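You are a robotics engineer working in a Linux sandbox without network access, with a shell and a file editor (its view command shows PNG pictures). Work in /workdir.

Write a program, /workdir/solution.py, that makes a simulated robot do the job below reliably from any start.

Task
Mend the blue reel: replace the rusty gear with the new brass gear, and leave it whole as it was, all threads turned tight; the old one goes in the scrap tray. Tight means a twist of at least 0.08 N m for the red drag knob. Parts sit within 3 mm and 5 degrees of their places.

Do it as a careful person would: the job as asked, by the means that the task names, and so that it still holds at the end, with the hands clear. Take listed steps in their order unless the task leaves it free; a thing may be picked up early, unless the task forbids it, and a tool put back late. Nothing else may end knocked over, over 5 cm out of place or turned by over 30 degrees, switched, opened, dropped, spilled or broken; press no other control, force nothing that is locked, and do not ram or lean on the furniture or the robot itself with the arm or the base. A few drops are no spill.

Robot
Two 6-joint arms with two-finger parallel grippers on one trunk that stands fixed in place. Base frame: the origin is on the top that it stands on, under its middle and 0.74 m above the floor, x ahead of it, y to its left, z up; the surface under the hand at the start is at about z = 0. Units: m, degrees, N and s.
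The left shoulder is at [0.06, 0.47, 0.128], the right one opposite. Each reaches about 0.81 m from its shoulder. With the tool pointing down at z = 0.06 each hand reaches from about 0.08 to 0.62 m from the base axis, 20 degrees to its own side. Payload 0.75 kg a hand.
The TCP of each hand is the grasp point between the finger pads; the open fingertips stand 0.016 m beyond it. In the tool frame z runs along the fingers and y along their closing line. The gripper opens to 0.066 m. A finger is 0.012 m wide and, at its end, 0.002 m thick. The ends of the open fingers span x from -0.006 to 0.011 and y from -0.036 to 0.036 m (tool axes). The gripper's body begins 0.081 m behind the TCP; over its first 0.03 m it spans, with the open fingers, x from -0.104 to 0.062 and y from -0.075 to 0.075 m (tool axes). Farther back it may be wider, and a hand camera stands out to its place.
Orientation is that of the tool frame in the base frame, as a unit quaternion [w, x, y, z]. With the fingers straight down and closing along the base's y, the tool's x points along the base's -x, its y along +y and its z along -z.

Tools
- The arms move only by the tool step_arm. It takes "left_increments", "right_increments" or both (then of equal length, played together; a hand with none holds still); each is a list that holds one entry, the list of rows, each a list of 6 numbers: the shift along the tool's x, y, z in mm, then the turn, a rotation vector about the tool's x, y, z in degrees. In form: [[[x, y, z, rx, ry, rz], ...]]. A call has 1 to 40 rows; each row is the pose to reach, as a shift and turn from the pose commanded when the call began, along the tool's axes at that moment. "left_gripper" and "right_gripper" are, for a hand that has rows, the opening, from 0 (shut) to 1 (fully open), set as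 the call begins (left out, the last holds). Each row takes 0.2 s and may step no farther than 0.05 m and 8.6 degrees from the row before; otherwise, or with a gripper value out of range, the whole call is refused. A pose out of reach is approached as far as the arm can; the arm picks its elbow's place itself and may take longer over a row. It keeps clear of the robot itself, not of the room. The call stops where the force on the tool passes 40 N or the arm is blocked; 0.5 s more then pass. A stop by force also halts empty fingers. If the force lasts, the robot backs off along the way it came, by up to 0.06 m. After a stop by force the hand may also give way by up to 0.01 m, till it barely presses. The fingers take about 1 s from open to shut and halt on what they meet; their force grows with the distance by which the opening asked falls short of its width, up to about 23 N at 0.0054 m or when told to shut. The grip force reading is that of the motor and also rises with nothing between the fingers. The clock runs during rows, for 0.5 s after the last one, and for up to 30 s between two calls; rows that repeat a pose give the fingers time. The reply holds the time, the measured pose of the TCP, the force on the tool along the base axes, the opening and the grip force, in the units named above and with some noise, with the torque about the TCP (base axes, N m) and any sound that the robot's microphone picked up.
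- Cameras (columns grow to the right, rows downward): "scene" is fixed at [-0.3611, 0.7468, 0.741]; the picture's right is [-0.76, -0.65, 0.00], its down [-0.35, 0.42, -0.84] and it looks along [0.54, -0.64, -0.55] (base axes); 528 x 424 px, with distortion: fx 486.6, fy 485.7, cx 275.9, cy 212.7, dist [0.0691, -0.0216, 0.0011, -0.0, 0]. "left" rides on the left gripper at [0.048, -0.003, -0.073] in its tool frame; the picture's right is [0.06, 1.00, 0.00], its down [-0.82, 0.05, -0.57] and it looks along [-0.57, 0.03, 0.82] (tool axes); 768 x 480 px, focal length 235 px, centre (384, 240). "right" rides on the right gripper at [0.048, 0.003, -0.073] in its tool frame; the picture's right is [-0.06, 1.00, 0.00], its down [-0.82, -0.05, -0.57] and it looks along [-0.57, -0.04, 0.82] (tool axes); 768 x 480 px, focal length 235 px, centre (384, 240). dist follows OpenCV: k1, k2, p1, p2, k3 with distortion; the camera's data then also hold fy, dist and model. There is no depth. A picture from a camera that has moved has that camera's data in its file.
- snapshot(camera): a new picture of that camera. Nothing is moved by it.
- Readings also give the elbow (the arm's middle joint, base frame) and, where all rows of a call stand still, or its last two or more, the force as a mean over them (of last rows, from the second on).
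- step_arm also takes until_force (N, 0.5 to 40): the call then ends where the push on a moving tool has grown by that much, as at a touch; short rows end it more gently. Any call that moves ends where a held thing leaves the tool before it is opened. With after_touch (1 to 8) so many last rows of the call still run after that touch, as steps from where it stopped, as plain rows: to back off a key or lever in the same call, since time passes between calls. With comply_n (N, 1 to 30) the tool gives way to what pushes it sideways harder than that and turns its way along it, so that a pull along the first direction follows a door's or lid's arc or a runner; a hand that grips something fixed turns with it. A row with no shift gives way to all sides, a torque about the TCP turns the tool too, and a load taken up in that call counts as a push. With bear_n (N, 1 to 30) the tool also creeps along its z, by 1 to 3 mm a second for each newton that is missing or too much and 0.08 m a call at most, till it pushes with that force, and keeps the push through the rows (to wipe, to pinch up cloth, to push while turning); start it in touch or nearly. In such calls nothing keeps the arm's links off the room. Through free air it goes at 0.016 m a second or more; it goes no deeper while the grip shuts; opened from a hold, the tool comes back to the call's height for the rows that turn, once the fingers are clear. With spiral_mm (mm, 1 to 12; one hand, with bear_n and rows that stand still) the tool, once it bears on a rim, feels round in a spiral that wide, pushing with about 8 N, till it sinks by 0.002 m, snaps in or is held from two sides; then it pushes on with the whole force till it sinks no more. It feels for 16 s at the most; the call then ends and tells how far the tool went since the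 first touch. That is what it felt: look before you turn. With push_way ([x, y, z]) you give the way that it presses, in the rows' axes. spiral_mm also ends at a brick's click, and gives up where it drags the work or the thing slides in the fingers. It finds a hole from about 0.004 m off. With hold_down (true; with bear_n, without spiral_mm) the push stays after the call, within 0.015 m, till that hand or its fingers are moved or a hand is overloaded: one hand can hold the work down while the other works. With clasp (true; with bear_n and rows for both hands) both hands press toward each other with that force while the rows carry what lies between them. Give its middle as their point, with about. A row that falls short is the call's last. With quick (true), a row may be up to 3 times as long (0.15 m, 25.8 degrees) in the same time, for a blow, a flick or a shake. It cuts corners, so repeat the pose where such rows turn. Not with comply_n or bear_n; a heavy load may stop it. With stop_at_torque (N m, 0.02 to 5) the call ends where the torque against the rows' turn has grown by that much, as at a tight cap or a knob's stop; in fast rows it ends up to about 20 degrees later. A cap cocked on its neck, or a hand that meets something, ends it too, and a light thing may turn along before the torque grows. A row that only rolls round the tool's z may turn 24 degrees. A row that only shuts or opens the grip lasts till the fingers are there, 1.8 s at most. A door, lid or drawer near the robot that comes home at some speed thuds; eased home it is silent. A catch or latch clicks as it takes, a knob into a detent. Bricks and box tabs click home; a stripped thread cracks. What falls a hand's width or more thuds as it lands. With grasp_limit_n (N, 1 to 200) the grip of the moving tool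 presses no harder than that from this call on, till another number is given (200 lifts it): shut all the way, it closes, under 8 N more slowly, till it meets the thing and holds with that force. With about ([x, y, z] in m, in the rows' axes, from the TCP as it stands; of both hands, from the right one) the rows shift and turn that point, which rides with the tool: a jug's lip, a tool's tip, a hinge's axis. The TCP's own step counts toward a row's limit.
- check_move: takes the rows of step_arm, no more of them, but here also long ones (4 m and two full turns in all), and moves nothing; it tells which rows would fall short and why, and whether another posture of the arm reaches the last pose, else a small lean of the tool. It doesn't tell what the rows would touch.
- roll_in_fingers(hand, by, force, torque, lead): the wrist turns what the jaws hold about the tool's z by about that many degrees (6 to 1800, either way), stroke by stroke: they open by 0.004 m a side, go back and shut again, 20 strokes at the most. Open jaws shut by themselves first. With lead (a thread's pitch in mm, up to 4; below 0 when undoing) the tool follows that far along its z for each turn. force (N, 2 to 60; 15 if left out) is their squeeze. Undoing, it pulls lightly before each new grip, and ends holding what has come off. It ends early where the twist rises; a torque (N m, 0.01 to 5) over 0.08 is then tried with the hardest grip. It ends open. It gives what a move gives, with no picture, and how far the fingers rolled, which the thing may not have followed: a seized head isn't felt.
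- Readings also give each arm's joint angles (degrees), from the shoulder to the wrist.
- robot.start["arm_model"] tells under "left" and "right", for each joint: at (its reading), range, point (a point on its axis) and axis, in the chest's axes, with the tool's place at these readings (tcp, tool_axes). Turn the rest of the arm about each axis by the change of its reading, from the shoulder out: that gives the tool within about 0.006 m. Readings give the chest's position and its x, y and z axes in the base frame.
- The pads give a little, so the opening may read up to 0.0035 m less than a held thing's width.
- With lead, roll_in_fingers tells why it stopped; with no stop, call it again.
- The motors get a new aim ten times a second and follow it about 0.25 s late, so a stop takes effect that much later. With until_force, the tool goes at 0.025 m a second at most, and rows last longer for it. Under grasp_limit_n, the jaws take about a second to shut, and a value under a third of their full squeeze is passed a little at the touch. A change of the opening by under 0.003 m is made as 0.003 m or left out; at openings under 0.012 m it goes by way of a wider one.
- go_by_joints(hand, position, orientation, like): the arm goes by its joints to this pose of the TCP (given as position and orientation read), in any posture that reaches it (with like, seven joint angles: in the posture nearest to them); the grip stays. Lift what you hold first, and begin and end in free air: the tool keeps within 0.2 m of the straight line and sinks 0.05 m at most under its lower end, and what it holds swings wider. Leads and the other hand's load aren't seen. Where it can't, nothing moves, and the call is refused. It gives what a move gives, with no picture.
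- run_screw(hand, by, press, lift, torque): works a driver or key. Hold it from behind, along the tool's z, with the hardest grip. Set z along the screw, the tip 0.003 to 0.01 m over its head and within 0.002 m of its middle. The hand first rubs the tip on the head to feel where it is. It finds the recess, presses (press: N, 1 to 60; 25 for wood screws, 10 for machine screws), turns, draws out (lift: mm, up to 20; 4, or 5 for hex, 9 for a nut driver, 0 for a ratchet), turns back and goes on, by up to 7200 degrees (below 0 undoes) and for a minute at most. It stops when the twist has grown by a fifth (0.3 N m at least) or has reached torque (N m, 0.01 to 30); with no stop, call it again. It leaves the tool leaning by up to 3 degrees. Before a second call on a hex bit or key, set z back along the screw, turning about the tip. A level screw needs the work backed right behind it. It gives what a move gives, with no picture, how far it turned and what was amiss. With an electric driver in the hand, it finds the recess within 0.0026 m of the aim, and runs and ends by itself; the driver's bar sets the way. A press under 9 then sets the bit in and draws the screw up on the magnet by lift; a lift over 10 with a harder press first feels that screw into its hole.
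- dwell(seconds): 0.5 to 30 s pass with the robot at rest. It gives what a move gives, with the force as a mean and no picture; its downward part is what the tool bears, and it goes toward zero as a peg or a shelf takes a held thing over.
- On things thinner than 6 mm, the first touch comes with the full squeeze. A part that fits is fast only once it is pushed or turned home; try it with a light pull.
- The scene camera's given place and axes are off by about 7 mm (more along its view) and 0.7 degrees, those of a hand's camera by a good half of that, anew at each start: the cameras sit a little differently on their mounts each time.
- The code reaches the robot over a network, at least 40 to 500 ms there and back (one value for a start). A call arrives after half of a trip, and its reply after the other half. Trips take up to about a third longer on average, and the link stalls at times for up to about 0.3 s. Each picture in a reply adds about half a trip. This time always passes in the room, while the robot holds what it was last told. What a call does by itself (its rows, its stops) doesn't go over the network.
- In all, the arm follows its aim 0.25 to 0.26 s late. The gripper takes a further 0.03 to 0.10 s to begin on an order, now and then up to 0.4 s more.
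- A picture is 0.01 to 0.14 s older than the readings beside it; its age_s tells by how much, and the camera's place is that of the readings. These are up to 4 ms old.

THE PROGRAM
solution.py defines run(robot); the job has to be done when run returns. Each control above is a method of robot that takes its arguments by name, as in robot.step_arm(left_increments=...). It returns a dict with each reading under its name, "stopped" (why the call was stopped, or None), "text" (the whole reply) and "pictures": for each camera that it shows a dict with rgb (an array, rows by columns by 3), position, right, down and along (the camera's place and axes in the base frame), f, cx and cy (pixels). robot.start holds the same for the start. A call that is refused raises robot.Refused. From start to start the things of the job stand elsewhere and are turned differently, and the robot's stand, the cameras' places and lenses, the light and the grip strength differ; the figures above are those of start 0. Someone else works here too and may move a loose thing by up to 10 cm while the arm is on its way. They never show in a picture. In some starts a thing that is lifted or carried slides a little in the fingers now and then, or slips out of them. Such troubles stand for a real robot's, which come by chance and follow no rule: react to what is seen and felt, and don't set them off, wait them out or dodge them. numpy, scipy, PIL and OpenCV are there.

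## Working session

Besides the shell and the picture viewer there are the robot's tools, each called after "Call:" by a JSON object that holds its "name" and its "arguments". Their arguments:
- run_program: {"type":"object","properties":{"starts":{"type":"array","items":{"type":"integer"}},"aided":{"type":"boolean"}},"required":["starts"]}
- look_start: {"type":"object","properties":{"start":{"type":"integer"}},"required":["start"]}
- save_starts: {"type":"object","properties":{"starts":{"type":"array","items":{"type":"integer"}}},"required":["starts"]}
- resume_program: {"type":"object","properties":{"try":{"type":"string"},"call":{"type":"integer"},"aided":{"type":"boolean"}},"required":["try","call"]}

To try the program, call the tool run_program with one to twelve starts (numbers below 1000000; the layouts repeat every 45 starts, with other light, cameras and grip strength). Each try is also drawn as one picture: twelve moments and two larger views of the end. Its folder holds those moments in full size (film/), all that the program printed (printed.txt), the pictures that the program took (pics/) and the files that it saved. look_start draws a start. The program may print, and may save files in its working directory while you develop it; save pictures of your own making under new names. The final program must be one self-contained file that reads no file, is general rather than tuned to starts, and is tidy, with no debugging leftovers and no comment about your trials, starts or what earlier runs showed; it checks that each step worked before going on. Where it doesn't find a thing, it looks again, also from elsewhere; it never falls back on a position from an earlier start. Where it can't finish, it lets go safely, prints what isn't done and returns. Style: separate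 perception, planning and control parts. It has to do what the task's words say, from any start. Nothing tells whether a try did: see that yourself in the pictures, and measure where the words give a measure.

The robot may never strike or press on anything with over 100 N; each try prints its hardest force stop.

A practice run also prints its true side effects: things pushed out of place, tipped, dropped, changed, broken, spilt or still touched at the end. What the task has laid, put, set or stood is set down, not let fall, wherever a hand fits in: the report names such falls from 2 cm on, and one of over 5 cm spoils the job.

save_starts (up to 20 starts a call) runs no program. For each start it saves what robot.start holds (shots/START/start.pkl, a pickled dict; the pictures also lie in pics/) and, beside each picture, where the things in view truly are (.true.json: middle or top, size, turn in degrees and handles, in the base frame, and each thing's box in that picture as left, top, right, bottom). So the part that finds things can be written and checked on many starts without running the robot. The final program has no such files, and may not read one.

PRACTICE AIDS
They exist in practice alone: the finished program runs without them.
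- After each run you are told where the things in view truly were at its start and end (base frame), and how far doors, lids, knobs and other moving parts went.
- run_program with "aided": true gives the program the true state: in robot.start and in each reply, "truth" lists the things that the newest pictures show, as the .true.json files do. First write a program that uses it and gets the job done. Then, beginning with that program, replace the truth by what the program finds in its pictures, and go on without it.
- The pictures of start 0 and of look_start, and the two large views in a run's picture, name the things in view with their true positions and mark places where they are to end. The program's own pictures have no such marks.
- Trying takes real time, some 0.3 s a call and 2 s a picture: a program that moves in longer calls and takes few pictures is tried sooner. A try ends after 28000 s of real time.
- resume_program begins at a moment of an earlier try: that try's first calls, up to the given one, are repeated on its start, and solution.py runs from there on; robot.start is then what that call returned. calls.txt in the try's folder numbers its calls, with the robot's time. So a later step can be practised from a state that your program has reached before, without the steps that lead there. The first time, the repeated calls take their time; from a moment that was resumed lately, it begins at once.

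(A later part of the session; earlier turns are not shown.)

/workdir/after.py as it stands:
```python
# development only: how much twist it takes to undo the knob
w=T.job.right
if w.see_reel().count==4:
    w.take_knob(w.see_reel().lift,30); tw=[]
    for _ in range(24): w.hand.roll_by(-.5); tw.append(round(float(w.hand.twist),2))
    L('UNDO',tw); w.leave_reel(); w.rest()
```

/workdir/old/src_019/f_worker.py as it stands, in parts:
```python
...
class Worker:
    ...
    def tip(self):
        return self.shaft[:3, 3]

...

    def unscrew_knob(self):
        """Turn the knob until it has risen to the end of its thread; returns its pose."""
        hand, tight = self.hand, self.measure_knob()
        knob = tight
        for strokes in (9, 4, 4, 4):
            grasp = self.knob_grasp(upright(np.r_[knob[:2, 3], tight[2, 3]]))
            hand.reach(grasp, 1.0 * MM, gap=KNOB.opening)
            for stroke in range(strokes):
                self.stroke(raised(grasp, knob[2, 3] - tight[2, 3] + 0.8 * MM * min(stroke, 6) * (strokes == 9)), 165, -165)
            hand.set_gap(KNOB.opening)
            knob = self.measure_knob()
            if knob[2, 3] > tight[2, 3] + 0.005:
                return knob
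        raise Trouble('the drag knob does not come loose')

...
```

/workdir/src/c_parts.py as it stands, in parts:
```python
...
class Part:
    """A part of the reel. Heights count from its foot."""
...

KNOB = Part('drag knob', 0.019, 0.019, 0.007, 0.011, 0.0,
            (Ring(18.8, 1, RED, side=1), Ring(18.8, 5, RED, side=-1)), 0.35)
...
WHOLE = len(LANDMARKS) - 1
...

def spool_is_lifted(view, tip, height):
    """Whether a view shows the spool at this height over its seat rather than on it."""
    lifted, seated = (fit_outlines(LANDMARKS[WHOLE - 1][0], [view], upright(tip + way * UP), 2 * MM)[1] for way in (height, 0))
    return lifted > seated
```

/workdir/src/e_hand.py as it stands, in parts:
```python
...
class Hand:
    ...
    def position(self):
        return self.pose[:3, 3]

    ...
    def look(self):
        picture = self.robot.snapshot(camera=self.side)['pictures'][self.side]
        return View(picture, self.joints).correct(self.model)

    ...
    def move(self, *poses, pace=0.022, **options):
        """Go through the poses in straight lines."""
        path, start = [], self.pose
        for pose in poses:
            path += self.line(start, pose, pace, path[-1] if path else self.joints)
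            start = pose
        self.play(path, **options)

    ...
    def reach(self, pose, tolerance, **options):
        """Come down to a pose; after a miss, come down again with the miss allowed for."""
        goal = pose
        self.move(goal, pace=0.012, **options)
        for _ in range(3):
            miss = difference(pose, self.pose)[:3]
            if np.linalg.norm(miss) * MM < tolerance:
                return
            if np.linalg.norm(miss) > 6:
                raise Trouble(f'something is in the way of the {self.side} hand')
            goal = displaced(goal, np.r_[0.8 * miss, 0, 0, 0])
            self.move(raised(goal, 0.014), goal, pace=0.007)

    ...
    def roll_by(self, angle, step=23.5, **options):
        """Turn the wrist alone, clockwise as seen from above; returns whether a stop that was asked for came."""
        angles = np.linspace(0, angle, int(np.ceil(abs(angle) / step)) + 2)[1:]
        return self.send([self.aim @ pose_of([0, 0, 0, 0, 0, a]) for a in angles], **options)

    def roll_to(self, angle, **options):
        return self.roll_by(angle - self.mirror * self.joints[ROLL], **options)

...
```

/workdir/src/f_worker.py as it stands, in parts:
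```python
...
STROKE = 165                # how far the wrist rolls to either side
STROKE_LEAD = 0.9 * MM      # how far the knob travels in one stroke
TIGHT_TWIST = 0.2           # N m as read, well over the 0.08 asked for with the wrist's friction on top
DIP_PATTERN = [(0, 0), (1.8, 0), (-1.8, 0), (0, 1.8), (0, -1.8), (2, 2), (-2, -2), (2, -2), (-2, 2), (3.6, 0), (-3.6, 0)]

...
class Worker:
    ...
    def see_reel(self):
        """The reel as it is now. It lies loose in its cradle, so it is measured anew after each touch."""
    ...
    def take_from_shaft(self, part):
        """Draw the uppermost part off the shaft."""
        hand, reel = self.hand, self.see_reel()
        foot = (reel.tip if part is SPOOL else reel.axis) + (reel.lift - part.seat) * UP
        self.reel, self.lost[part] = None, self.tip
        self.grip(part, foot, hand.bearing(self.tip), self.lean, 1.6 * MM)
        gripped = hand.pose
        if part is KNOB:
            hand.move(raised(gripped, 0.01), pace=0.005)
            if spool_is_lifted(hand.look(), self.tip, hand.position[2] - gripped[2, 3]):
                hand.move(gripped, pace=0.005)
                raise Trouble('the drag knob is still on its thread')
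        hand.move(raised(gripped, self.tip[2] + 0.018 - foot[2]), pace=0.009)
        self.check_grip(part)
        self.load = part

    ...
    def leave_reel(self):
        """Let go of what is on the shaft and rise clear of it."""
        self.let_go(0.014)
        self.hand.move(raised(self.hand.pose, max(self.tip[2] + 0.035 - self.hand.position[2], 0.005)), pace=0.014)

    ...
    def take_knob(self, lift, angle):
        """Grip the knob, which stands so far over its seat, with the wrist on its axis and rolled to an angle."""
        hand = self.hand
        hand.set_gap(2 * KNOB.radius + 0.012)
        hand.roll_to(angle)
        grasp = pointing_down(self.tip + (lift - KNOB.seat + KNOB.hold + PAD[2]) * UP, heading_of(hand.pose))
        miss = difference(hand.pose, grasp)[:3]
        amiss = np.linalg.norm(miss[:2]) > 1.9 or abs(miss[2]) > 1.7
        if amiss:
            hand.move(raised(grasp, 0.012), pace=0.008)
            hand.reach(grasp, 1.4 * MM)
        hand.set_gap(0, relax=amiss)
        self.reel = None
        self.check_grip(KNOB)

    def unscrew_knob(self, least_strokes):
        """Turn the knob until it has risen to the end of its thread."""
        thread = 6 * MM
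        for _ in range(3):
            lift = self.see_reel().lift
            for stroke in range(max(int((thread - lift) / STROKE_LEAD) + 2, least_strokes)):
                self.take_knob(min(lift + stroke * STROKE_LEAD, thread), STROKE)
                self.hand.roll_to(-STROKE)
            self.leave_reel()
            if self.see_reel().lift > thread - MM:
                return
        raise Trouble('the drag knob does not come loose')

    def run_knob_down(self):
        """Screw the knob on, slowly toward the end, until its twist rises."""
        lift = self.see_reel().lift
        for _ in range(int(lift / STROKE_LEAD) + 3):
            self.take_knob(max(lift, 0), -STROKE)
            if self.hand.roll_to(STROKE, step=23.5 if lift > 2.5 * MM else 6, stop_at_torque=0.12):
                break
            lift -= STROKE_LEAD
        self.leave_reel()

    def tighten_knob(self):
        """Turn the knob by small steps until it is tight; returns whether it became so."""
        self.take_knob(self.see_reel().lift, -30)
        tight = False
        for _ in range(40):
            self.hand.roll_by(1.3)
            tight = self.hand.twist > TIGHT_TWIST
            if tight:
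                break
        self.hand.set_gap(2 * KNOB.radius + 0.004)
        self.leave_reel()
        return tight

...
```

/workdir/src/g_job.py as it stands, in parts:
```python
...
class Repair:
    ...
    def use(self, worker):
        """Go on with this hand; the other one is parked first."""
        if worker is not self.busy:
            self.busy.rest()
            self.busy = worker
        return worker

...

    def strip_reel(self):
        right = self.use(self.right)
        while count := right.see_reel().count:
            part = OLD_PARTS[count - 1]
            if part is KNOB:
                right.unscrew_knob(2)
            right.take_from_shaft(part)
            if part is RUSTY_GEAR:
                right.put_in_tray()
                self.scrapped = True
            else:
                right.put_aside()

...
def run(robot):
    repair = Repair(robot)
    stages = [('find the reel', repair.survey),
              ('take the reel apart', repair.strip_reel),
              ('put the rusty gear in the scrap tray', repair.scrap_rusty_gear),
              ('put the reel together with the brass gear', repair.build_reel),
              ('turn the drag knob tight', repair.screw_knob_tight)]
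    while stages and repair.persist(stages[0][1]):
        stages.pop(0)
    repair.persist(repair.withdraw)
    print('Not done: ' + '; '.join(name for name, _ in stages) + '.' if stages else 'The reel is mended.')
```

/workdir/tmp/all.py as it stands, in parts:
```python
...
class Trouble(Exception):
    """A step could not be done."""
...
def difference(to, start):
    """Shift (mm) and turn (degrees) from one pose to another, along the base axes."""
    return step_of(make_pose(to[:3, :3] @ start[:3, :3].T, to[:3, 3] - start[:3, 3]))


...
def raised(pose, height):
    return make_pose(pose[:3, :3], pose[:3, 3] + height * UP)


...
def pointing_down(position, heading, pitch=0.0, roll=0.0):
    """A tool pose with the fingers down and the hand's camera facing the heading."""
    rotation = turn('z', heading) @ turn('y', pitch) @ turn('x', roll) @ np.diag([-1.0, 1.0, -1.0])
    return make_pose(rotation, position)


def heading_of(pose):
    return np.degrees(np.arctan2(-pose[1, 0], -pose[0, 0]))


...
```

```bash
cd /workdir && grep -v -E "< (move|travel|line_up|anchor)" runs/021_start45/log.txt | cut -c1-170 | head -330
```

```text
    0  > rest .
    5  > survey .
   26   < calibrate 150 [ 0.8  1.2 -4.6 -0.2  0.   0.7 -0.   0.1  0.3  0.5 -0.9 -0.7]
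   26   < search_outlines views [0, 1, 2, 3, 4, 5] from [180.   0. 160.] -> ([156. -48. 160.], 0.6251)
   44   < calibrate 233 [ 0.8  1.2 -4.6 -0.2  0.   0.7  0.   0.2  0.2  0.5 -0.8 -0.6]
   44   < fit_outlines views [6, 7, 8, 9] from [156. -48. 160.] t0.0 -> ([155.6 -48.3 159. ] t0.0, 0.5478)
   44  > rest .
   52  > survey . .
   75   < calibrate 41 [ 0.6  2.1 -4.3  0.   0.2 -0.3  0.   0.6 -0.8 -4.1 -0.   5.3]
   75   < search_outlines views [10, 11, 12, 13, 14, 15, 16] from [180.   0. 160.] -> ([170. -52. 160.], 0.4181)
   95   < calibrate 204 [ 0.2  1.9 -4.7  0.   0.3 -0.4 -0.   0.2  0.1 -4.  -0.7  5.2]
   95   < fit_outlines views [17, 18, 19, 20] from [170. -52. 160.] t0.0 -> ([167.5 -43.  164. ] t0.0, 0.5234)
   95  > spot_anywhere . brass gear .
   95   > spot . brass gear . [210. 180. 140.] 0.35
   95    < search_outlines views [10, 11, 12, 13, 14, 15, 16, 17, 18, 19, 20] from [210. 180.   5.] -> ([ 76. 266.   5.], 0.7313)
   95  > rest .
  107  > see_reel .
  113   < roll_by False j7 45 twist 0.010 gap 0.066 [155.  -48.9 204.7]
  115   < roll_by False j7 1 twist -0.030 gap 0.066 [154.8 -49.  204.9]
  115    < fit_outlines views [21, 22, 23] from [155.6 -48.3 173. ] t0.0 -> ([155.8 -48.2 169.6] t0.0, 0.5174)
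  115   < read_reel count 4 tip [155.8 -48.2 170. ] axis [155.8 -48.2 170. ] lift -0.4
  115  > unscrew_knob . 2
  115   > see_reel .
  116   < set_gap 0.05 [154.7 -49.1 205.1]
  119   < roll_by False j7 164 twist -0.010 gap 0.05 [154.5 -49.2 205.6]
  124   < set_gap 0.0368 [156.8 -47.4 175.3]
  128   < roll_by False j7 -164 twist -0.010 gap 0.0368 [155.3 -48.1 175.9]
  131   < set_gap 0.0496 [155.2 -47.8 175.8]
  134   < roll_by False j7 164 twist 0.060 gap 0.0496 [155.7 -47.9 176.3]
  136   < set_gap 0.0362 [155.7 -47.9 176.3]
  140   < roll_by False j7 -164 twist -0.040 gap 0.0362 [155.9 -47.9 177.3]
  141   < set_gap 0.0502 [156.  -47.9 177.4]
  145   < roll_by False j7 164 twist 0.020 gap 0.0502 [156.2 -47.9 177.5]
  146   < set_gap 0.0364 [156.2 -47.8 177.6]
  150   < roll_by False j7 -164 twist -0.020 gap 0.0364 [155.9 -47.  178.1]
  153   < set_gap 0.0502 [155.7 -46.9 178.2]
  156   < roll_by False j7 164 twist 0.012 gap 0.0502 [156.  -46.9 177.9]
  158   < set_gap 0.0364 [155.6 -46.8 177.8]
  162   < roll_by False j7 -164 twist -0.011 gap 0.0366 [155.3 -47.6 178.5]
  163   < set_gap 0.0496 [155.5 -47.6 178.5]
  167   < roll_by False j7 164 twist 0.039 gap 0.0496 [156.5 -47.8 178.5]
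  171   < set_gap 0.0364 [156.  -48.6 180.3]
  175   < roll_by False j7 -164 twist -0.039 gap 0.0364 [155.4 -48.4 181.1]
  176   < set_gap 0.0504 [155.1 -48.4 181.1]
  180   < roll_by False j7 164 twist 0.030 gap 0.0504 [155.1 -48.4 181.4]
  182   < set_gap 0.0362 [155.3 -48.4 181.5]
  186   < roll_by False j7 -164 twist -0.009 gap 0.0362 [155.2 -48.3 182.1]
  188   < set_gap 0.0502 [155.  -48.3 182.1]
  191   < roll_by False j7 164 twist 0.021 gap 0.0502 [154.8 -48.6 182.2]
  193   < set_gap 0.0362 [155.  -48.7 182.2]
  197   < roll_by False j7 -164 twist -0.012 gap 0.0362 [155.5 -48.7 182.9]
  199   < set_gap 0.0502 [155.4 -48.7 182.2]
  202   < roll_by False j7 164 twist 0.011 gap 0.0502 [154.8 -48.9 182.1]
  204   < set_gap 0.0368 [155.4 -49.  182.2]
  208   < roll_by False j7 -165 twist -0.069 gap 0.0368 [155.6 -48.6 182.1]
  209   < set_gap 0.0496 [155.6 -48.7 182.2]
  213   < roll_by False j7 164 twist 0.031 gap 0.0496 [155.1 -49.1 182.3]
  214   < set_gap 0.0364 [155.4 -49.  182.5]
  218   < roll_by False j7 -164 twist -0.018 gap 0.0364 [155.7 -48.7 182.6]
  218   > leave_reel .
  219    < set_gap 0.0504 [155.6 -48.7 182.7]
  221   > see_reel .
  228    < roll_by False j7 45 twist 0.001 gap 0.0656 [156.  -47.9 206.2]
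  230    < roll_by False j7 1 twist -0.010 gap 0.0656 [156.  -47.7 206.2]
  230     < fit_outlines views [24, 25, 26] from [155.8 -48.2 173. ] t0.0 -> ([156.  -48.  175.7] t0.0, 0.507)
  230    < read_reel count 4 tip [156. -48. 170.] axis [156. -48. 170.] lift 5.6
  230  > take_from_shaft . drag knob
  230   > see_reel .
  230   > grip . drag knob [156.  -48.  164.7] 77.18 0 0.0016
  232    < set_gap 0.0368 [156.8 -47.5 181.8]
  232   < grip held [ 0.6  0.7 17.2] t179.9
  234   < fit_outlines views [27] from [156.  -48.  180.7] t0.0 -> ([158.3 -49.3 180.7] t0.0, 0.1082)
  234   < fit_outlines views [27] from [156. -48. 170.] t0.0 -> ([155.6 -48.  170. ] t0.0, 0.07584)
  235  !! take_from_shaft the drag knob is still on its thread
  235  > recover .
  237   < set_gap 0.0508 [156.1 -48.  181.8]
  238  > see_reel .
  242   < roll_by False j7 45 twist 0.030 gap 0.0658 [156.3 -48.8 204.6]
  244   < roll_by False j7 1 twist -0.040 gap 0.0658 [156.3 -48.8 204.9]
  244    < fit_outlines views [28, 29, 30] from [156. -48. 173.] t0.0 -> ([156.2 -48.5 175.7] t0.0, 0.5126)
  244   < read_reel count 4 tip [156.2 -48.5 170. ] axis [156.2 -48.5 170. ] lift 5.7
  244  > unscrew_knob . 2
  244   > see_reel .
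  246   < set_gap 0.0498 [156.3 -49.  205.1]
  248   < roll_by False j7 164 twist 0.020 gap 0.0498 [156.6 -49.  205.1]
  252   < set_gap 0.0366 [156.3 -49.2 182.1]
  254    STOP stopped in row 6 (right hand): the held thing left the tool; the commanded pose is now the measured one
  254   !! roll_by the right arm was stopped: stopped in row 6 (right hand): the held thing left the tool; the commanded pose is now the measured one
  254  !! unscrew_knob the right arm was stopped: stopped in row 6 (right hand): the held thing left the tool; the commanded pose is now the measured one
  254  > recover .
  255   < set_gap 0.0 [141.8 -47.  183.4]
  257  > see_reel .
  265   < roll_by False j7 45 twist 0.019 gap 0.066 [157.9 -49.5 204.1]
  266   < roll_by False j7 1 twist -0.030 gap 0.066 [157.8 -49.5 204.4]
  266    < fit_outlines views [31, 32, 33] from [156.2 -48.5 173. ] t0.0 -> ([165.7 -48.6 176.4] t0.0, 0.5005)
  266   < read_reel count 4 tip [165.7 -48.6 170. ] axis [165.7 -48.6 170. ] lift 6.3
  266  > unscrew_knob . 2
  266   > see_reel .
  268   < set_gap 0.05 [157.8 -49.6 204.7]
  271   < roll_by False j7 164 twist 0.039 gap 0.05 [158.1 -49.8 205.2]
  275   < set_gap 0.0366 [165.1 -48.6 182.3]
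  278   < roll_by False j7 -164 twist -0.009 gap 0.0366 [164.4 -48.6 183.8]
  280   < set_gap 0.0496 [164.5 -48.5 184.1]
  284   < roll_by False j7 164 twist 0.030 gap 0.0496 [164.7 -48.4 184.3]
  285   < set_gap 0.0362 [164.7 -48.3 184.4]
  289   < roll_by False j7 -165 twist -0.041 gap 0.0362 [164.4 -48.2 185.3]
  289   > leave_reel .
  290    < set_gap 0.0502 [164.4 -48.2 185.3]
  291   > see_reel .
  299    < roll_by False j7 45 twist 0.030 gap 0.066 [166.7 -47.7 205.4]
  300    < roll_by False j7 1 twist 0.020 gap 0.066 [166.6 -47.8 205.3]
  300     < fit_outlines views [34, 35, 36] from [165.7 -48.6 173. ] t0.0 -> ([155.3 -48.3 175.4] t0.0, 0.5069)
  300    < read_reel count 4 tip [155.3 -48.3 170. ] axis [155.3 -48.3 170. ] lift 5.4
  300  > take_from_shaft . drag knob
  300   > see_reel .
  300   > grip . drag knob [155.3 -48.3 164.4] 77.27 0 0.0016
  303    < set_gap 0.0362 [155.1 -46.7 181.1]
  303   < grip held [ 1.4 -0.6 16.7] t179.8
  305   < fit_outlines views [37] from [155.3 -48.3 181.6] t0.0 -> ([155.5 -48.8 181.6] t0.0, 0.07182)
  305   < fit_outlines views [37] from [155.3 -48.3 170. ] t0.0 -> ([156.7 -50.1 170. ] t0.0, 0.06816)
  306  !! take_from_shaft the drag knob is still on its thread
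  306  > recover .
  308   < set_gap 0.0502 [155.4 -47.1 180. ]
  309  > see_reel .
  313   < roll_by False j7 45 twist 0.030 gap 0.066 [155.6 -49.4 204.4]
  315   < roll_by False j7 1 twist -0.020 gap 0.066 [155.6 -49.4 204.7]
  315    < fit_outlines views [38, 39, 40] from [155.3 -48.3 173. ] t0.0 -> ([155.2 -48.3 175.5] t0.0, 0.5049)
  315   < read_reel count 4 tip [155.2 -48.3 170. ] axis [155.2 -48.3 170. ] lift 5.5
  315  > unscrew_knob . 2
  315   > see_reel .
  317   < set_gap 0.05 [155.6 -49.6 204.9]
  319   < roll_by False j7 164 twist -0.040 gap 0.05 [155.6 -50.1 205.5]
  323   < set_gap 0.0366 [154.7 -49.5 182.3]
  326   < roll_by False j7 -164 twist -0.020 gap 0.0366 [154.9 -49.2 182.8]
  328   < set_gap 0.0496 [154.9 -49.1 183.1]
  332   < roll_by False j7 164 twist -0.001 gap 0.0496 [154.6 -49.1 183.2]
  333   < set_gap 0.0362 [154.8 -49.2 183.3]
  337   < roll_by False j7 -164 twist 0.010 gap 0.0362 [155.1 -48.8 183.5]
  337   > leave_reel .
  339    < set_gap 0.0502 [155.2 -48.9 183.3]
  340   > see_reel .
  348    < roll_by False j7 45 twist 0.041 gap 0.066 [154.4 -48.  205.8]
  349    < roll_by False j7 1 twist -0.049 gap 0.066 [154.6 -47.8 205.9]
  349     < fit_outlines views [41, 42, 43] from [155.2 -48.3 173. ] t0.0 -> ([155.7 -48.  175.6] t0.0, 0.509)
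  349    < read_reel count 4 tip [155.7 -48.  170. ] axis [155.7 -48.  170. ] lift 5.5
  349  > take_from_shaft . drag knob
  349   > see_reel .
  349   > grip . drag knob [155.7 -48.  164.6] 77.23 0 0.0016
  352    < set_gap 0.0368 [156.7 -46.7 182.5]
  352   < grip held [ 1.4  0.8 17.9] t179.8
  354   < fit_outlines views [44] from [155.7 -48.  178.9] t0.0 -> ([152.5 -47.2 178.9] t0.0, 0.09587)
  354   < fit_outlines views [44] from [155.7 -48.  170. ] t0.0 -> ([158.  -48.4 170. ] t0.0, 0.04928)
  355  !! take_from_shaft the drag knob is still on its thread
  355  > recover .
  356   < set_gap 0.0508 [156.3 -47.3 182.3]
  358  > see_reel .
  362   < roll_by False j7 45 twist -0.000 gap 0.0656 [155.2 -48.1 204. ]
  364   < roll_by False j7 1 twist -0.029 gap 0.0656 [155.  -48.3 204.3]
  364    < fit_outlines views [45, 46, 47] from [155.7 -48.  173. ] t0.0 -> ([155.8 -48.3 175.7] t0.0, 0.5085)
  364   < read_reel count 4 tip [155.8 -48.3 170. ] axis [155.8 -48.3 170. ] lift 5.7
  364  > unscrew_knob . 2
  364   > see_reel .
  366   < set_gap 0.0496 [155.  -48.5 204.6]
  368   < roll_by False j7 164 twist 0.010 gap 0.0496 [154.9 -48.9 205.2]
  371   < set_gap 0.0362 [154.9 -49.1 182.4]
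  373    STOP stopped in row 5 (right hand): the held thing left the tool; the commanded pose is now the measured one
  373   !! roll_by the right arm was stopped: stopped in row 5 (right hand): the held thing left the tool; the commanded pose is now the measured one
  373  !! unscrew_knob the right arm was stopped: stopped in row 5 (right hand): the held thing left the tool; the commanded pose is now the measured one
  373  > recover .
  375   < set_gap 0.0 [140.2 -46.5 183.6]
  376  > see_reel .
  384   < roll_by False j7 45 twist 0.031 gap 0.066 [156.6 -49.2 204.3]
  386   < roll_by False j7 1 twist 0.010 gap 0.066 [156.9 -49.3 204.6]
  386    < fit_outlines views [48, 49, 50] from [155.8 -48.3 173. ] t0.0 -> ([166.  -49.2 176.5] t0.0, 0.516)
  386   < read_reel count 4 tip [166.  -49.2 170. ] axis [166.  -49.2 170. ] lift 6.5
  386  > unscrew_knob . 2
  386   > see_reel .
  388   < set_gap 0.05 [156.7 -49.3 205. ]
  390   < roll_by False j7 164 twist 0.039 gap 0.05 [156.9 -49.4 204.2]
  394   < set_gap 0.0368 [165.6 -49.9 182.3]
  397   < roll_by False j7 -164 twist 0.020 gap 0.0368 [164.2 -49.  183.4]
  398   < set_gap 0.0496 [164.3 -49.1 183.5]
  402   < roll_by False j7 164 twist -0.020 gap 0.0496 [164.6 -49.5 183.5]
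  404   < set_gap 0.0368 [164.7 -49.3 183.9]
  408   < roll_by False j7 -164 twist -0.019 gap 0.0368 [164.1 -49.1 184.6]
  408   > leave_reel .
  409    < set_gap 0.0508 [164.2 -49.1 184.8]
  410   > see_reel .
  418    < roll_by False j7 45 twist 0.029 gap 0.0656 [167.4 -48.5 205.4]
  419    < roll_by False j7 2 twist 0.000 gap 0.0656 [167.4 -48.4 205.4]
  419     < fit_outlines views [51, 52, 53] from [166.  -49.2 173. ] t0.0 -> ([163.7 -48.4 176. ] t0.0, 0.508)
  419    < read_reel count 4 tip [163.7 -48.4 170. ] axis [163.7 -48.4 170. ] lift 5.9
  419  > take_from_shaft . drag knob
  419   > see_reel .
  419   > grip . drag knob [163.7 -48.4 165. ] 76.19 0 0.0016
  422    < set_gap 0.0364 [163.5 -47.6 182.3]
  422   < grip held [ 0.8 -0.4 17.3] t179.9
  424   < fit_outlines views [54] from [163.7 -48.4 179.8] t0.0 -> ([162.1 -48.9 179.8] t0.0, 0.1176)
  424   < fit_outlines views [54] from [163.7 -48.4 170. ] t0.0 -> ([163.3 -47.1 170. ] t0.0, 0.08683)
  425  !! take_from_shaft the drag knob is still on its thread
  425  > recover .
  426   < set_gap 0.0504 [162.8 -47.8 181.4]
  428  > see_reel .
  432   < roll_by False j7 45 twist 0.019 gap 0.066 [163.7 -49.5 203.9]
  434   < roll_by False j7 1 twist -0.011 gap 0.066 [164.  -49.3 203.8]
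  434    < fit_outlines views [55, 56, 57] from [163.7 -48.4 173. ] t0.0 -> ([155.4 -48.2 175.7] t0.0, 0.5067)
  434   < read_reel count 4 tip [155.4 -48.2 170. ] axis [155.4 -48.2 170. ] lift 5.7
  434  > unscrew_knob . 2
  434   > see_reel .
  436   < set_gap 0.05 [163.9 -49.5 204.3]
  438   < roll_by False j7 164 twist 0.071 gap 0.05 [163.9 -49.2 204.6]
  441   < set_gap 0.0364 [154.7 -48.6 183. ]
  445   < roll_by False j7 -164 twist 0.040 gap 0.0364 [154.9 -48.6 183.1]
  446   < set_gap 0.0504 [155.  -48.6 183.2]
  450   < roll_by False j7 164 twist 0.020 gap 0.0504 [154.8 -48.6 183.4]
  452   < set_gap 0.0364 [155.1 -48.6 183.7]
  456   < roll_by False j7 -164 twist -0.019 gap 0.0364 [155.5 -48.4 183.9]
  456   > leave_reel .
  457    < set_gap 0.0504 [155.5 -48.2 183.9]
  458   > see_reel .
  466    < roll_by False j7 45 twist 0.041 gap 0.066 [154.5 -47.8 205.8]
  467    < roll_by False j7 2 twist -0.020 gap 0.066 [154.6 -47.7 205.8]
  467     < fit_outlines views [58, 59, 60] from [155.4 -48.2 173. ] t0.0 -> ([155.3 -48.3 175.7] t0.0, 0.5037)
  467    < read_reel count 4 tip [155.3 -48.3 170. ] axis [155.3 -48.3 170. ] lift 5.6
  467  > take_from_shaft . drag knob
  467   > see_reel .
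  467   > grip . drag knob [155.3 -48.3 164.7] 77.26 0 0.0016
  470    < set_gap 0.0364 [155.6 -47.1 181.8]
  470   < grip held [ 1.2  0.  17.2] t179.9
  472   < fit_outlines views [61] from [155.3 -48.3 180. ] t0.0 -> ([155.8 -50.2 180. ] t0.0, 0.0754)
  472   < fit_outlines views [61] from [155.3 -48.3 170. ] t0.0 -> ([152.6 -47.5 170. ] t0.0, 0.08839)
  473  > put_aside .
  473   < choose_place ([ 216.  -338.1    2.3], 45) room 23
  473   > set_down . [ 216.  -338.1    2.3] 45
  484    < set_gap 0.0484 [ 216.1 -338.5   16.3]
  486  > see_reel .
  494   < roll_by False j7 45 twist -0.010 gap 0.066 [154.4 -49.5 204.2]
  495   < roll_by False j7 1 twist -0.000 gap 0.066 [154.1 -49.5 204.6]
  495    < fit_outlines views [62, 63, 64] from [155.3 -48.3 173. ] t0.0 -> ([148.  -53.8 158.1] t0.0, 0.05629)
  495    < fit_outlines views [62, 63, 64] from [155.3 -48.3 170. ] t0.0 -> ([154.6 -50.3 170. ] t0.0, 0.4783)
  495    < fit_outlines views [62, 63, 64] from [154.6 -50.3 170. ] t0.0 -> ([155.3 -49.  170. ] t0.0, 0.589)
  495   < read_reel count 3 tip [155.3 -49.  170. ] axis [154.6 -50.3 170. ] lift 0.0
  495  > take_from_shaft . spool
  495   > see_reel .
  495   > grip . spool [155.3 -49.  107. ] 77.25 0 0.0016
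  498    < set_gap 0.0552 [155.2 -48.7 156.5]
  498   < grip held [ 0.2 -0.1 49.5] t179.9
  501  > put_aside .
  501   < choose_place ([ 252.  -434.1    2.3], 15) room 22
  501   > set_down . [ 252.  -434.1    2.3] 15
  512    < set_gap 0.066 [ 250.7 -435.1   49.1]
  514  > see_reel .
  523   < roll_by False j7 45 twist 0.020 gap 0.066 [155.2 -49.8 204.7]
  524   < roll_by False j7 1 twist -0.030 gap 0.066 [155.  -49.9 204.7]
  524    < fit_outlines views [65, 66, 67] from [155.3 -49.  173. ] t0.0 -> ([152.9 -53.  170.7] t0.0, 0.04056)
  524    < fit_outlines views [65, 66, 67] from [155.3 -49.  170. ] t0.0 -> ([152.8 -55.8 170. ] t0.0, 0.01092)
  524    < fit_outlines views [65, 66, 67] from [155.3 -49.  170. ] t0.0 -> ([154.9 -48.6 170. ] t0.0, 0.2469)
  524    < fit_outlines views [65, 66, 67] from [154.9 -48.6 170. ] t0.0 -> ([155.1 -48.8 170. ] t0.0, 0.3285)
  524   < read_reel count 2 tip [155.1 -48.8 170. ] axis [154.9 -48.6 170. ] lift 0.0
  524  > take_from_shaft . bearing
  524   > see_reel .
  524   > grip . bearing [154.9 -48.6 121. ] 77.28 0 0.0016
  528    < set_gap 0.0156 [155.2 -48.2 138.9]
  528   < grip held [ 0.5  0.2 17.9] t179.9
  530  > put_aside .
  530   < choose_place ([ 264.  -242.1    2.3], 90) room 22
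  530   > set_down . [ 264.  -242.1    2.3] 90
  541    < set_gap 0.0276 [ 264.  -241.4   17.5]
  542  > see_reel .
  549   < roll_by False j7 45 twist 0.030 gap 0.0656 [154.8 -49.5 204.9]
  551   < roll_by False j7 1 twist -0.010 gap 0.0656 [154.5 -49.4 205.1]
  551    < fit_outlines views [68, 69, 70] from [155.1 -48.8 173. ] t0.0 -> ([151.4 -54.2 176. ] t0.0, 0.03685)
  551    < fit_outlines views [68, 69, 70] from [155.1 -48.8 170. ] t0.0 -> ([153.  -55.5 170. ] t0.0, 0.02378)
  551    < fit_outlines views [68, 69, 70] from [155.1 -48.8 170. ] t0.0 -> ([154.8 -47.2 170. ] t0.0, 0.0187)
  551    < fit_outlines views [68, 69, 70] from [155.1 -48.8 170. ] t0.0 -> ([154.8 -49.1 170. ] t0.0, 0.6439)
  551    < fit_outlines views [68, 69, 70] from [154.8 -49.1 170. ] t0.0 -> ([154.9 -48.8 170. ] t0.0, 0.3099)
  551   < read_reel count 1 tip [154.9 -48.8 170. ] axis [154.8 -49.1 170. ] lift 0.0
  551  > take_from_shaft . rusty gear
  551   > see_reel .
  551   > grip . rusty gear [154.8 -49.1 110. ] 77.31 0 0.0016
  561    < set_gap 0.0228 [156.7 -48.1 128.6]
  561   < grip held [ 1.3  1.6 18.5] t179.8
  564  > put_in_tray .
  564   > find_tray .
  564    < find_tray ([ 136.  -218.     6.3], 0.7233)
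  567    < find_tray ([ 138.  -213.     6.3], 0.6902)
  567   < choose_grasp ([ 139.4 -212.4   24.8] t180.0, 0) spin 48 room 11
  567   > set_down . [ 138.  -213.     6.3] 25.12
  578    < set_gap 0.0348 [ 139.  -215.4   21.9]
  580   < fit_outlines views [72] from [ 137.5 -213.7    6.3] t0.0 -> ([ 137.5 -215.2    6.3] t0.0, 0.6332)
  580  > see_reel .
  590   < roll_by False j7 45 twist 0.020 gap 0.066 [154.3 -49.9 204.5]
  591   < roll_by False j7 1 twist -0.040 gap 0.066 [154.2 -50.2 204.9]
  591    < fit_outlines views [73, 74, 75] from [154.9 -48.8 173. ] t0.0 -> ([157.2 -47.7 169.7] t0.0, 0.02461)
  591    < fit_outlines views [73, 74, 75] from [154.9 -48.8 170. ] t0.0 -> ([152.9 -55.3 170. ] t0.0, 0.02794)
  591    < fit_outlines views [73, 74, 75] from [154.9 -48.8 170. ] t0.0 -> ([158.8 -51.3 170. ] t0.0, 0.03731)
  591    < fit_outlines views [73, 74, 75] from [154.9 -48.8 170. ] t0.0 -> ([161.2 -48.9 170. ] t0.0, 0.09173)
  591    < fit_outlines views [73, 74, 75] from [154.9 -48.8 170. ] t0.0 -> ([154.7 -49.5 170. ] t0.0, 0.5167)
  591    < fit_outlines views [73, 74, 75] from [154.7 -49.5 170. ] t0.0 -> ([155.  -48.9 170. ] t0.0, 0.3371)
  591   < read_reel count 0 tip [155.  -48.9 170. ] axis [154.7 -49.5 170. ] lift 0.0
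  591  > see_reel .
  591  > rest .
  595  > see_reel .
  602   < roll_by False j7 -50 twist -0.015 gap 0.066 [163.6 -36.4 211.1]
  603   < roll_by False j7 -6 twist -0.061 gap 0.066 [163.7 -36.3 211.3]
  603    < fit_outlines views [76, 77, 78] from [167.5 -43.  178. ] t0.0 -> ([172.  -41.1 175.9] t0.0, 0.02932)
  603    < fit_outlines views [76, 77, 78] from [167.5 -43.  175. ] t0.0 -> ([174.5 -42.7 175. ] t0.0, 0.03963)
  603    < fit_outlines views [76, 77, 78] from [167.5 -43.  175. ] t0.0 -> ([171.3 -40.  175. ] t0.0, 0.03724)
  603    < fit_outlines views [76, 77, 78] from [167.5 -43.  175. ] t0.0 -> ([170.2 -34.4 175. ] t0.0, 0.09924)
  603    < fit_outlines views [76, 77, 78] from [167.5 -43.  175. ] t0.0 -> ([166.7 -43.2 175. ] t0.0, 0.5417)
  603    < fit_outlines views [76, 77, 78] from [166.7 -43.2 175. ] t0.0 -> ([167.1 -42.3 175. ] t0.0, 0.3849)
  603   < read_reel count 0 tip [167.1 -42.3 175. ] axis [166.7 -43.2 175. ] lift 0.0
  603  > take_from_bench . brass gear
  603   < choose_grasp ([ 78.6 266.7  23.3] t158.0, 22) spin -127 room 7
  603   > examine . brass gear . [ 78.6 266.7  23.3] t158.0 .
  616    < fit_outlines views [79, 80, 81] from [ 76. 266.   5.] t0.0 -> ([ 77.6 267.3   7.2] t0.0, 0.7129)
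  616    < fit_outlines views [79, 80, 81] from [ 77.6 267.3   7.2] t0.0 -> ([ 76.5 267.1   7.1] t5.6, 0.7226)
  617   > grip . brass gear [ 77.6 267.3   7.2] -165.5 22 0.0022
  620    < set_gap 0.0226 [ 79.8 268.   24.7]
  620   < grip held [ 4.4  0.1 17.1] t157.8
  621  > put_on_shaft .
  621   > thread_on .
  628    > see_held .
  628     < fit_outlines views [82] from [166.  -41.4 194.7] t0.1 -> ([164.5 -38.5 194.7] t0.1, 0.5864)
  628    < see_held held [ 7.3 -0.8 15.9] t157.8
  631    < dip stays 4.7 off [-0.3  0.5]
  642    < dip stays 0.7 off [-0.5 -0.5]
  642   > slide_home . brass gear
  645   > leave_reel .
  646    < set_gap 0.0368 [167.8 -43.7 129.8]
```

```bash
cd /workdir && grep -v -E "< (move|travel|line_up|anchor)" runs/021_start45/log.txt | cut -c1-150 | tail -n +331 | awk '!(/roll_by False j7 (45|1|2|0|-?[0-9]) twist/ && /gap 0.06/)' | head -150
```

```text
  648  > rest .
  652  > see_reel .
  660    < fit_outlines views [83, 84, 85] from [155.  -48.9 173. ] t0.0 -> ([161.3 -41.7 171.5] t0.0, 0.02694)
  660    < fit_outlines views [83, 84, 85] from [155.  -48.9 170. ] t0.0 -> ([152.4 -56.  170. ] t0.0, 0.01688)
  660    < fit_outlines views [83, 84, 85] from [155.  -48.9 170. ] t0.0 -> ([153.4 -44.9 170. ] t0.0, 0.003397)
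  660    < fit_outlines views [83, 84, 85] from [155.  -48.9 170. ] t0.0 -> ([155.4 -49.1 170. ] t0.0, 0.7467)
  660    < fit_outlines views [83, 84, 85] from [155.4 -49.1 170. ] t0.0 -> ([155.3 -48.8 170. ] t0.0, 0.328)
  660   < read_reel count 1 tip [155.3 -48.8 170. ] axis [155.4 -49.1 170. ] lift 0.0
  660  > see_reel .
  660  > take_from_bench . bearing
  660   > examine . bearing . [ 263.3 -240.8   19.8] t180.0 .
  671    < fit_outlines views [86, 87, 88] from [ 263.3 -242.3    2.3] t0.0 -> ([ 263.4 -242.9    2.3] t0.0, 0.4695)
  673   > grip . bearing [ 263.4 -242.9    2.3] 90 0 0.0022
  675    < set_gap 0.0156 [ 263.3 -242.    19.3]
  675   < grip held [ 0.9 -0.1 16.9] t179.9
  677  > put_on_shaft .
  677   > thread_on .
  682    > see_held .
  682     < fit_outlines views [89] from [154.7 -49.3 186.9] t0.2 -> ([154.6 -50.  186.9] t0.2, 0.2983)
  682    < see_held held [ 1.6 -0.1 16.9] t179.9
  684    < dip stays 8.0 off [0.2 0.4]
  691    < dip stays 1.5 off [0.1 1.3]
  691   > slide_home . bearing
  694   > leave_reel .
  695    < set_gap 0.0296 [155.1 -47.6 139.5]
  697  > see_reel .
  703    < fit_outlines views [90, 91, 92] from [155.3 -48.8 173. ] t0.0 -> ([155.6 -48.6 180.1] t0.0, 0.03487)
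  703    < fit_outlines views [90, 91, 92] from [155.3 -48.8 170. ] t0.0 -> ([152.8 -55.1 170. ] t0.0, 0.01434)
  703    < fit_outlines views [90, 91, 92] from [155.3 -48.8 170. ] t0.0 -> ([155.  -49.2 170. ] t0.0, 0.2777)
  703    < fit_outlines views [90, 91, 92] from [155.  -49.2 170. ] t0.0 -> ([155.2 -48.7 170. ] t0.0, 0.3145)
  703   < read_reel count 2 tip [155.2 -48.7 170. ] axis [155.  -49.2 170. ] lift 0.0
  703  > see_reel .
  703  > take_from_bench . spool
  703   > examine . spool . [ 252.9 -434.    52.3] t180.0 .
  714    < fit_outlines views [93, 94, 95] from [ 251.4 -434.4    2.3] t0.0 -> ([ 250.9 -434.5    2.3] t0.0, 0.6112)
  715   > grip . spool [ 250.9 -434.5    2.3] 15 0 0.0022
  718    < set_gap 0.0552 [ 251.2 -434.9   51.3]
  718   < grip held [ 0.2  0.2 49. ] t179.7
  720  > put_on_shaft .
  720   > thread_on .
  726    > see_held .
  726     < fit_outlines views [96] from [154.3 -50.1 189.6] t0.3 -> ([154.1 -51.9 189.6] t0.3, 0.5337)
  726    < see_held held [ 2.  0. 49.] t179.7
  729    < dip stays 7.2 off [-0.4 -0.3]
  732    < dip stays 0.5 off [0.2 0.4]
  732   > slide_home . spool
  734   > leave_reel .
  736    < set_gap 0.066 [155.6 -46.4 156.8]
  737  > see_reel .
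  743    < fit_outlines views [97, 98, 99] from [155.2 -48.7 173. ] t0.0 -> ([153.  -50.1 169.9] t0.0, 0.01148)
  743    < fit_outlines views [97, 98, 99] from [155.2 -48.7 170. ] t0.0 -> ([154.8 -50.3 170. ] t0.0, 0.4769)
  743    < fit_outlines views [97, 98, 99] from [154.8 -50.3 170. ] t0.0 -> ([155.2 -48.8 170. ] t0.0, 0.5978)
  743   < read_reel count 3 tip [155.2 -48.8 170. ] axis [154.8 -50.3 170. ] lift 0.0
  743  > see_reel .
  743  > take_from_bench . drag knob
  743   > examine . drag knob . [ 216.7 -337.7   20.3] t180.0 .
  754    < fit_outlines views [100, 101, 102] from [ 215.6 -338.8    2.3] t0.0 -> ([ 214.9 -339.4    2.3] t0.0, 0.4912)
  756   > grip . drag knob [ 214.9 -339.4    2.3] 45 0 0.0022
  758    < set_gap 0.0362 [ 215.6 -338.9   19.9]
  758   < grip held [ 0.8  0.2 17.5] t179.8
  760  > put_on_shaft .
  760   > thread_on .
  765    > see_held .
  765     < fit_outlines views [103] from [154.7 -49.4 187.1] t0.5 -> ([154.7 -49.6 187.1] t0.5, 0.438)
  765    < see_held held [ 1.1  0.2 17.5] t179.8
  768    < dip stays 7.4 off [-0.4 -0.2]
  775    < dip stays 2.0 off [-0.1  0.7]
  775   > leave_reel .
  776    < set_gap 0.0502 [155.5 -47.8 184.2]
  777  > see_reel .
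  783    < fit_outlines views [104, 105, 106] from [155.2 -48.8 173. ] t0.0 -> ([155.5 -48.7 175.5] t0.0, 0.4983)
  783   < read_reel count 4 tip [155.5 -48.7 170. ] axis [155.5 -48.7 170. ] lift 5.4
  783  > run_knob_down .
  783   > see_reel .
  785   < set_gap 0.05 [155.8 -49.9 205.1]
  788   < roll_by False j7 -164 twist -0.010 gap 0.05 [155.6 -50.1 205.4]
  794   < set_gap 0.0366 [155.5 -49.1 181.8]
  797   < roll_by False j7 164 twist 0.009 gap 0.0366 [155.5 -48.9 181.5]
  799   < set_gap 0.0496 [155.3 -48.7 181.2]
  803   < roll_by False j7 -164 twist 0.003 gap 0.0496 [155.4 -48.7 181.8]
  804   < set_gap 0.0364 [155.3 -48.8 181.9]
  809   < roll_by False j7 164 twist 0.039 gap 0.0364 [155.6 -49.  181.5]
  810   < set_gap 0.0504 [155.2 -48.7 181.1]
  814   < roll_by False j7 -164 twist -0.079 gap 0.0504 [156.1 -48.9 181.5]
  816   < set_gap 0.0364 [156.  -49.  181.6]
  820   < roll_by False j7 164 twist 0.021 gap 0.0364 [155.8 -49.3 181.2]
  822   < set_gap 0.0504 [156.1 -49.3 181.5]
  825   < roll_by False j7 -164 twist -0.009 gap 0.0504 [155.9 -49.3 182.2]
  829   < set_gap 0.0366 [155.4 -49.6 178.9]
  833   < roll_by False j7 164 twist 0.050 gap 0.0366 [154.6 -49.1 178.6]
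  835   < set_gap 0.0496 [154.4 -49.3 178.4]
  838   < roll_by False j7 -164 twist 0.021 gap 0.0496 [155.2 -49.9 178.8]
  840   < set_gap 0.0368 [155.3 -49.9 179. ]
  852   < roll_by False j7 164 twist 0.070 gap 0.0366 [155.3 -49.6 178.3]
  854   < set_gap 0.0496 [155.3 -50.  178.6]
  858   < roll_by False j7 -164 twist -0.030 gap 0.0496 [155.4 -49.7 179.4]
  859   < set_gap 0.0362 [155.3 -50.1 179.5]
  874   < roll_by False j7 164 twist 0.040 gap 0.036 [154.8 -50.  178.8]
  876   < set_gap 0.05 [155.  -50.1 178.6]
  880   < roll_by False j7 -164 twist -0.040 gap 0.05 [155.2 -50.  179. ]
  883   < set_gap 0.0362 [155.6 -49.  177.2]
  895    STOP stopped in row 5 (right hand): the torque grew by the amount asked; the commanded pose is now the measured one
  895   < roll_by True j7 88 twist -0.209 gap 0.0362 [155.4 -49.4 176.7]
  895   > leave_reel .
  896    < set_gap 0.0502 [155.  -49.2 176. ]
  898  > see_reel .
  909    < fit_outlines views [107, 108, 109] from [155.5 -48.7 173. ] t0.0 -> ([155.5 -48.4 169.7] t0.0, 0.5415)
  909   < read_reel count 4 tip [155.5 -48.4 170. ] axis [155.5 -48.4 170. ] lift -0.3
  909  > tighten_knob .
  909   > see_reel .
  911   < set_gap 0.05 [155.3 -48.5 207.8]
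  912   < roll_by False j7 -30 twist -0.050 gap 0.05 [155.2 -48.5 208. ]
  916   < set_gap 0.0366 [155.5 -49.3 176.3]
  917   < roll_by False j7 -29 twist 0.100 gap 0.0366 [155.5 -49.3 176.3]
  918   < roll_by False j7 -28 twist 0.190 gap 0.0366 [155.5 -49.3 176.3]
  919   < roll_by False j7 -27 twist 0.200 gap 0.0366 [155.6 -49.3 176.3]
  920   < roll_by False j7 -26 twist 0.390 gap 0.0366 [155.7 -49.2 176.3]
  921   < set_gap 0.0416 [155.7 -49.1 176.3]
  921   > leave_reel .
  923    < set_gap 0.0556 [155.8 -49.  176.3]
  925  > see_reel .
  929    < fit_outlines views [110, 111, 112] from [155.5 -48.4 173. ] t0.0 -> ([155.6 -48.1 169.9] t0.0, 0.5391)
  929   < read_reel count 4 tip [155.6 -48.1 170. ] axis [155.6 -48.1 170. ] lift -0.2
  929  > rest .
  934  > see_reel .
  942    < fit_outlines views [113, 114, 115] from [155.6 -48.1 173. ] t0.0 -> ([155.7 -48.2 169.8] t0.0, 0.5248)
  942   < read_reel count 4 tip [155.7 -48.2 170. ] axis [155.7 -48.2 170. ] lift -0.3
  942  > see_reel .
  943  < set_gap 0.0496 [154.1 -49.1 204.4]
  944  < roll_by False j7 29 twist 0.020 gap 0.0496 [154.1 -49.2 204.7]
  948  < set_gap 0.0368 [155.8 -48.9 176.1]
  949  < roll_by False j7 29 twist -0.050 gap 0.0368 [155.7 -49.1 176.2]
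  950  < roll_by False j7 28 twist 0.010 gap 0.0368 [155.7 -49.1 176.2]
  951  < roll_by False j7 28 twist -0.111 gap 0.0368 [155.6 -49.1 176.2]
  952  < roll_by False j7 27 twist -0.131 gap 0.0368 [155.6 -49.1 176.2]
  953  < roll_by False j7 27 twist -0.209 gap 0.0368 [155.6 -49.1 176.2]
  954  < roll_by False j7 27 twist -0.199 gap 0.0368 [155.6 -49.1 176.2]
  955  < roll_by False j7 26 twist -0.201 gap 0.0368 [155.6 -49.1 176.2]
  956  < roll_by False j7 26 twist -0.181 gap 0.0368 [155.6 -49.1 176.2]
  957  < roll_by False j7 25 twist -0.199 gap 0.0368 [155.7 -49.2 176.2]
  958  < roll_by False j7 25 twist -0.171 gap 0.0368 [155.8 -49.  176.3]
  959  < roll_by False j7 25 twist -0.168 gap 0.0368 [155.7 -49.2 176.3]
  960  < roll_by False j7 24 twist -0.191 gap 0.0368 [155.7 -49.2 176.3]
  961  < roll_by False j7 23 twist -0.151 gap 0.0368 [155.8 -49.3 176.2]
  962  < roll_by False j7 23 twist -0.191 gap 0.0368 [155.8 -49.3 176.2]
  963  < roll_by False j7 22 twist -0.181 gap 0.0368 [155.9 -49.3 176.2]
  964  < roll_by False j7 22 twist -0.192 gap 0.0368 [155.9 -49.2 176.3]
  965  < roll_by False j7 21 twist -0.172 gap 0.0368 [155.9 -49.2 176.3]
  966  < roll_by False j7 21 twist -0.219 gap 0.0368 [156.  -49.1 176.3]
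  967  < roll_by False j7 20 twist -0.141 gap 0.0368 [156.  -49.2 176.3]
```

```bash
cd /workdir && cp -r src old/src_021 && mv after.py old/after.py && python3 - <<'EOF'
import re
def sub(f,a,b):
    s=open(f).read(); assert s.count(a)==1,(f,a,s.count(a)); open(f,'w').write(s.replace(a,b))
P='src/c_parts.py'; W='src/f_worker.py'; H='src/e_hand.py'; J='src/g_job.py'
s=open(P).read(); i=s.index('def spool_is_lifted'); open(P,'w').write(s[:i])
sub(P,"Part('drag knob', 0.019, 0.019, 0.007,","Part('drag knob', 0.019, 0.019, 0.005,")
sub(H,'''        """Come down to a pose; after a miss, come down again with the miss allowed for."""''','''        """Come down to a pose within a sideways tolerance; after a miss, come down again with it allowed for."""''')
sub(H,"if np.linalg.norm(miss) * MM < tolerance:","if np.linalg.norm(miss[:2]) * MM < tolerance and -1.4 < miss[2] < 2:")
sub(W,'''        gripped = hand.pose
        if part is KNOB:
            hand.move(raised(gripped, 0.01), pace=0.005)
            if spool_is_lifted(hand.look(), self.tip, hand.position[2] - gripped[2, 3]):
                hand.move(gripped, pace=0.005)
                raise Trouble('the drag knob is still on its thread')
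        hand.move(raised(gripped, self.tip[2] + 0.018 - foot[2]), pace=0.009)
''','''        hand.move(raised(hand.pose, self.tip[2] + 0.018 - foot[2]), pace=0.009)
''')
sub(W,'''        grasp = pointing_down(self.tip + (lift - KNOB.seat + KNOB.hold + PAD[2]) * UP, heading_of(hand.pose))
        miss = difference(hand.pose, grasp)[:3]
        amiss = np.linalg.norm(miss[:2]) > 1.9 or abs(miss[2]) > 1.7
''','''        grasp = pointing_down(self.tip + (0.7 * lift - KNOB.seat + KNOB.hold + PAD[2]) * UP, heading_of(hand.pose))
        miss = difference(hand.pose, grasp)[:3] * MM
        amiss = np.linalg.norm(miss[:2]) > 1.9 * MM or abs(miss[2]) > 1.4 * MM + 0.25 * lift
''')
s=open(W).read(); i=s.index('    def unscrew_knob'); j=s.index('    def run_knob_down')
s=s[:i]+'''    def unscrew_knob(self):
        """Turn the knob past the end of its thread."""
        lift = max(self.see_reel().lift, 0)
        for stroke in range(int(np.ceil((THREAD - lift) / STROKE_LEAD)) + 1):
            self.take_knob(min(lift + stroke * STROKE_LEAD, THREAD), STROKE)
            self.hand.roll_to(-STROKE)
        self.leave_reel()

'''+s[j:]
open(W,'w').write(s)
sub(W,'''        tight = False
        for _ in range(40):
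            self.hand.roll_by(1.3)
            tight = self.hand.twist > TIGHT_TWIST
            if tight:
                break
''','''        twists, tight = [0.0], False
        while not tight and len(twists) < 45:
            self.hand.roll_by(1.3)
            twists.append(self.hand.twist)
            tight = np.mean(twists[-2:]) > FIRM_TWIST or min(twists[-5:]) > TIGHT_TWIST
''')
sub(W,'''TIGHT_TWIST = 0.2           # N m as read, well over the 0.08 asked for with the wrist's friction on top
''','''THREAD = 6 * MM             # how far it rises till it is free
TIGHT_TWIST = 0.17          # N m as read: the 0.08 asked for, the wrist's friction and a margin
FIRM_TWIST = 0.25           # N m as read, from which no more readings are needed
''')
sub(W,"self.take_knob(self.see_reel().lift, -30)","self.take_knob(max(self.see_reel().lift, 0), -30)")
sub(J,'''            if part is KNOB:
                right.unscrew_knob(2)
''','')
sub(J,'''    def strip_reel(self):
''','''    def unscrew_knob(self):
        right = self.use(self.right)
        if right.see_reel().count == WHOLE:
            right.unscrew_knob()
            if right.see_reel().lift < THREAD - 1.5 * MM:
                raise Trouble('the drag knob has not come loose')

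    def strip_reel(self):
''')
sub(J,'''              ('take the reel apart', repair.strip_reel),
''','''              ('unscrew the drag knob', repair.unscrew_knob),
              ('take the reel apart', repair.strip_reel),
''')
EOF
python3 tmp/names.py; cat solution.py
```

```text
undefined set()
unused {None, '__init__', 'run', '_'}
attrs? set()
long [] 1580
exec(open('/workdir/tracer.py').read())
```

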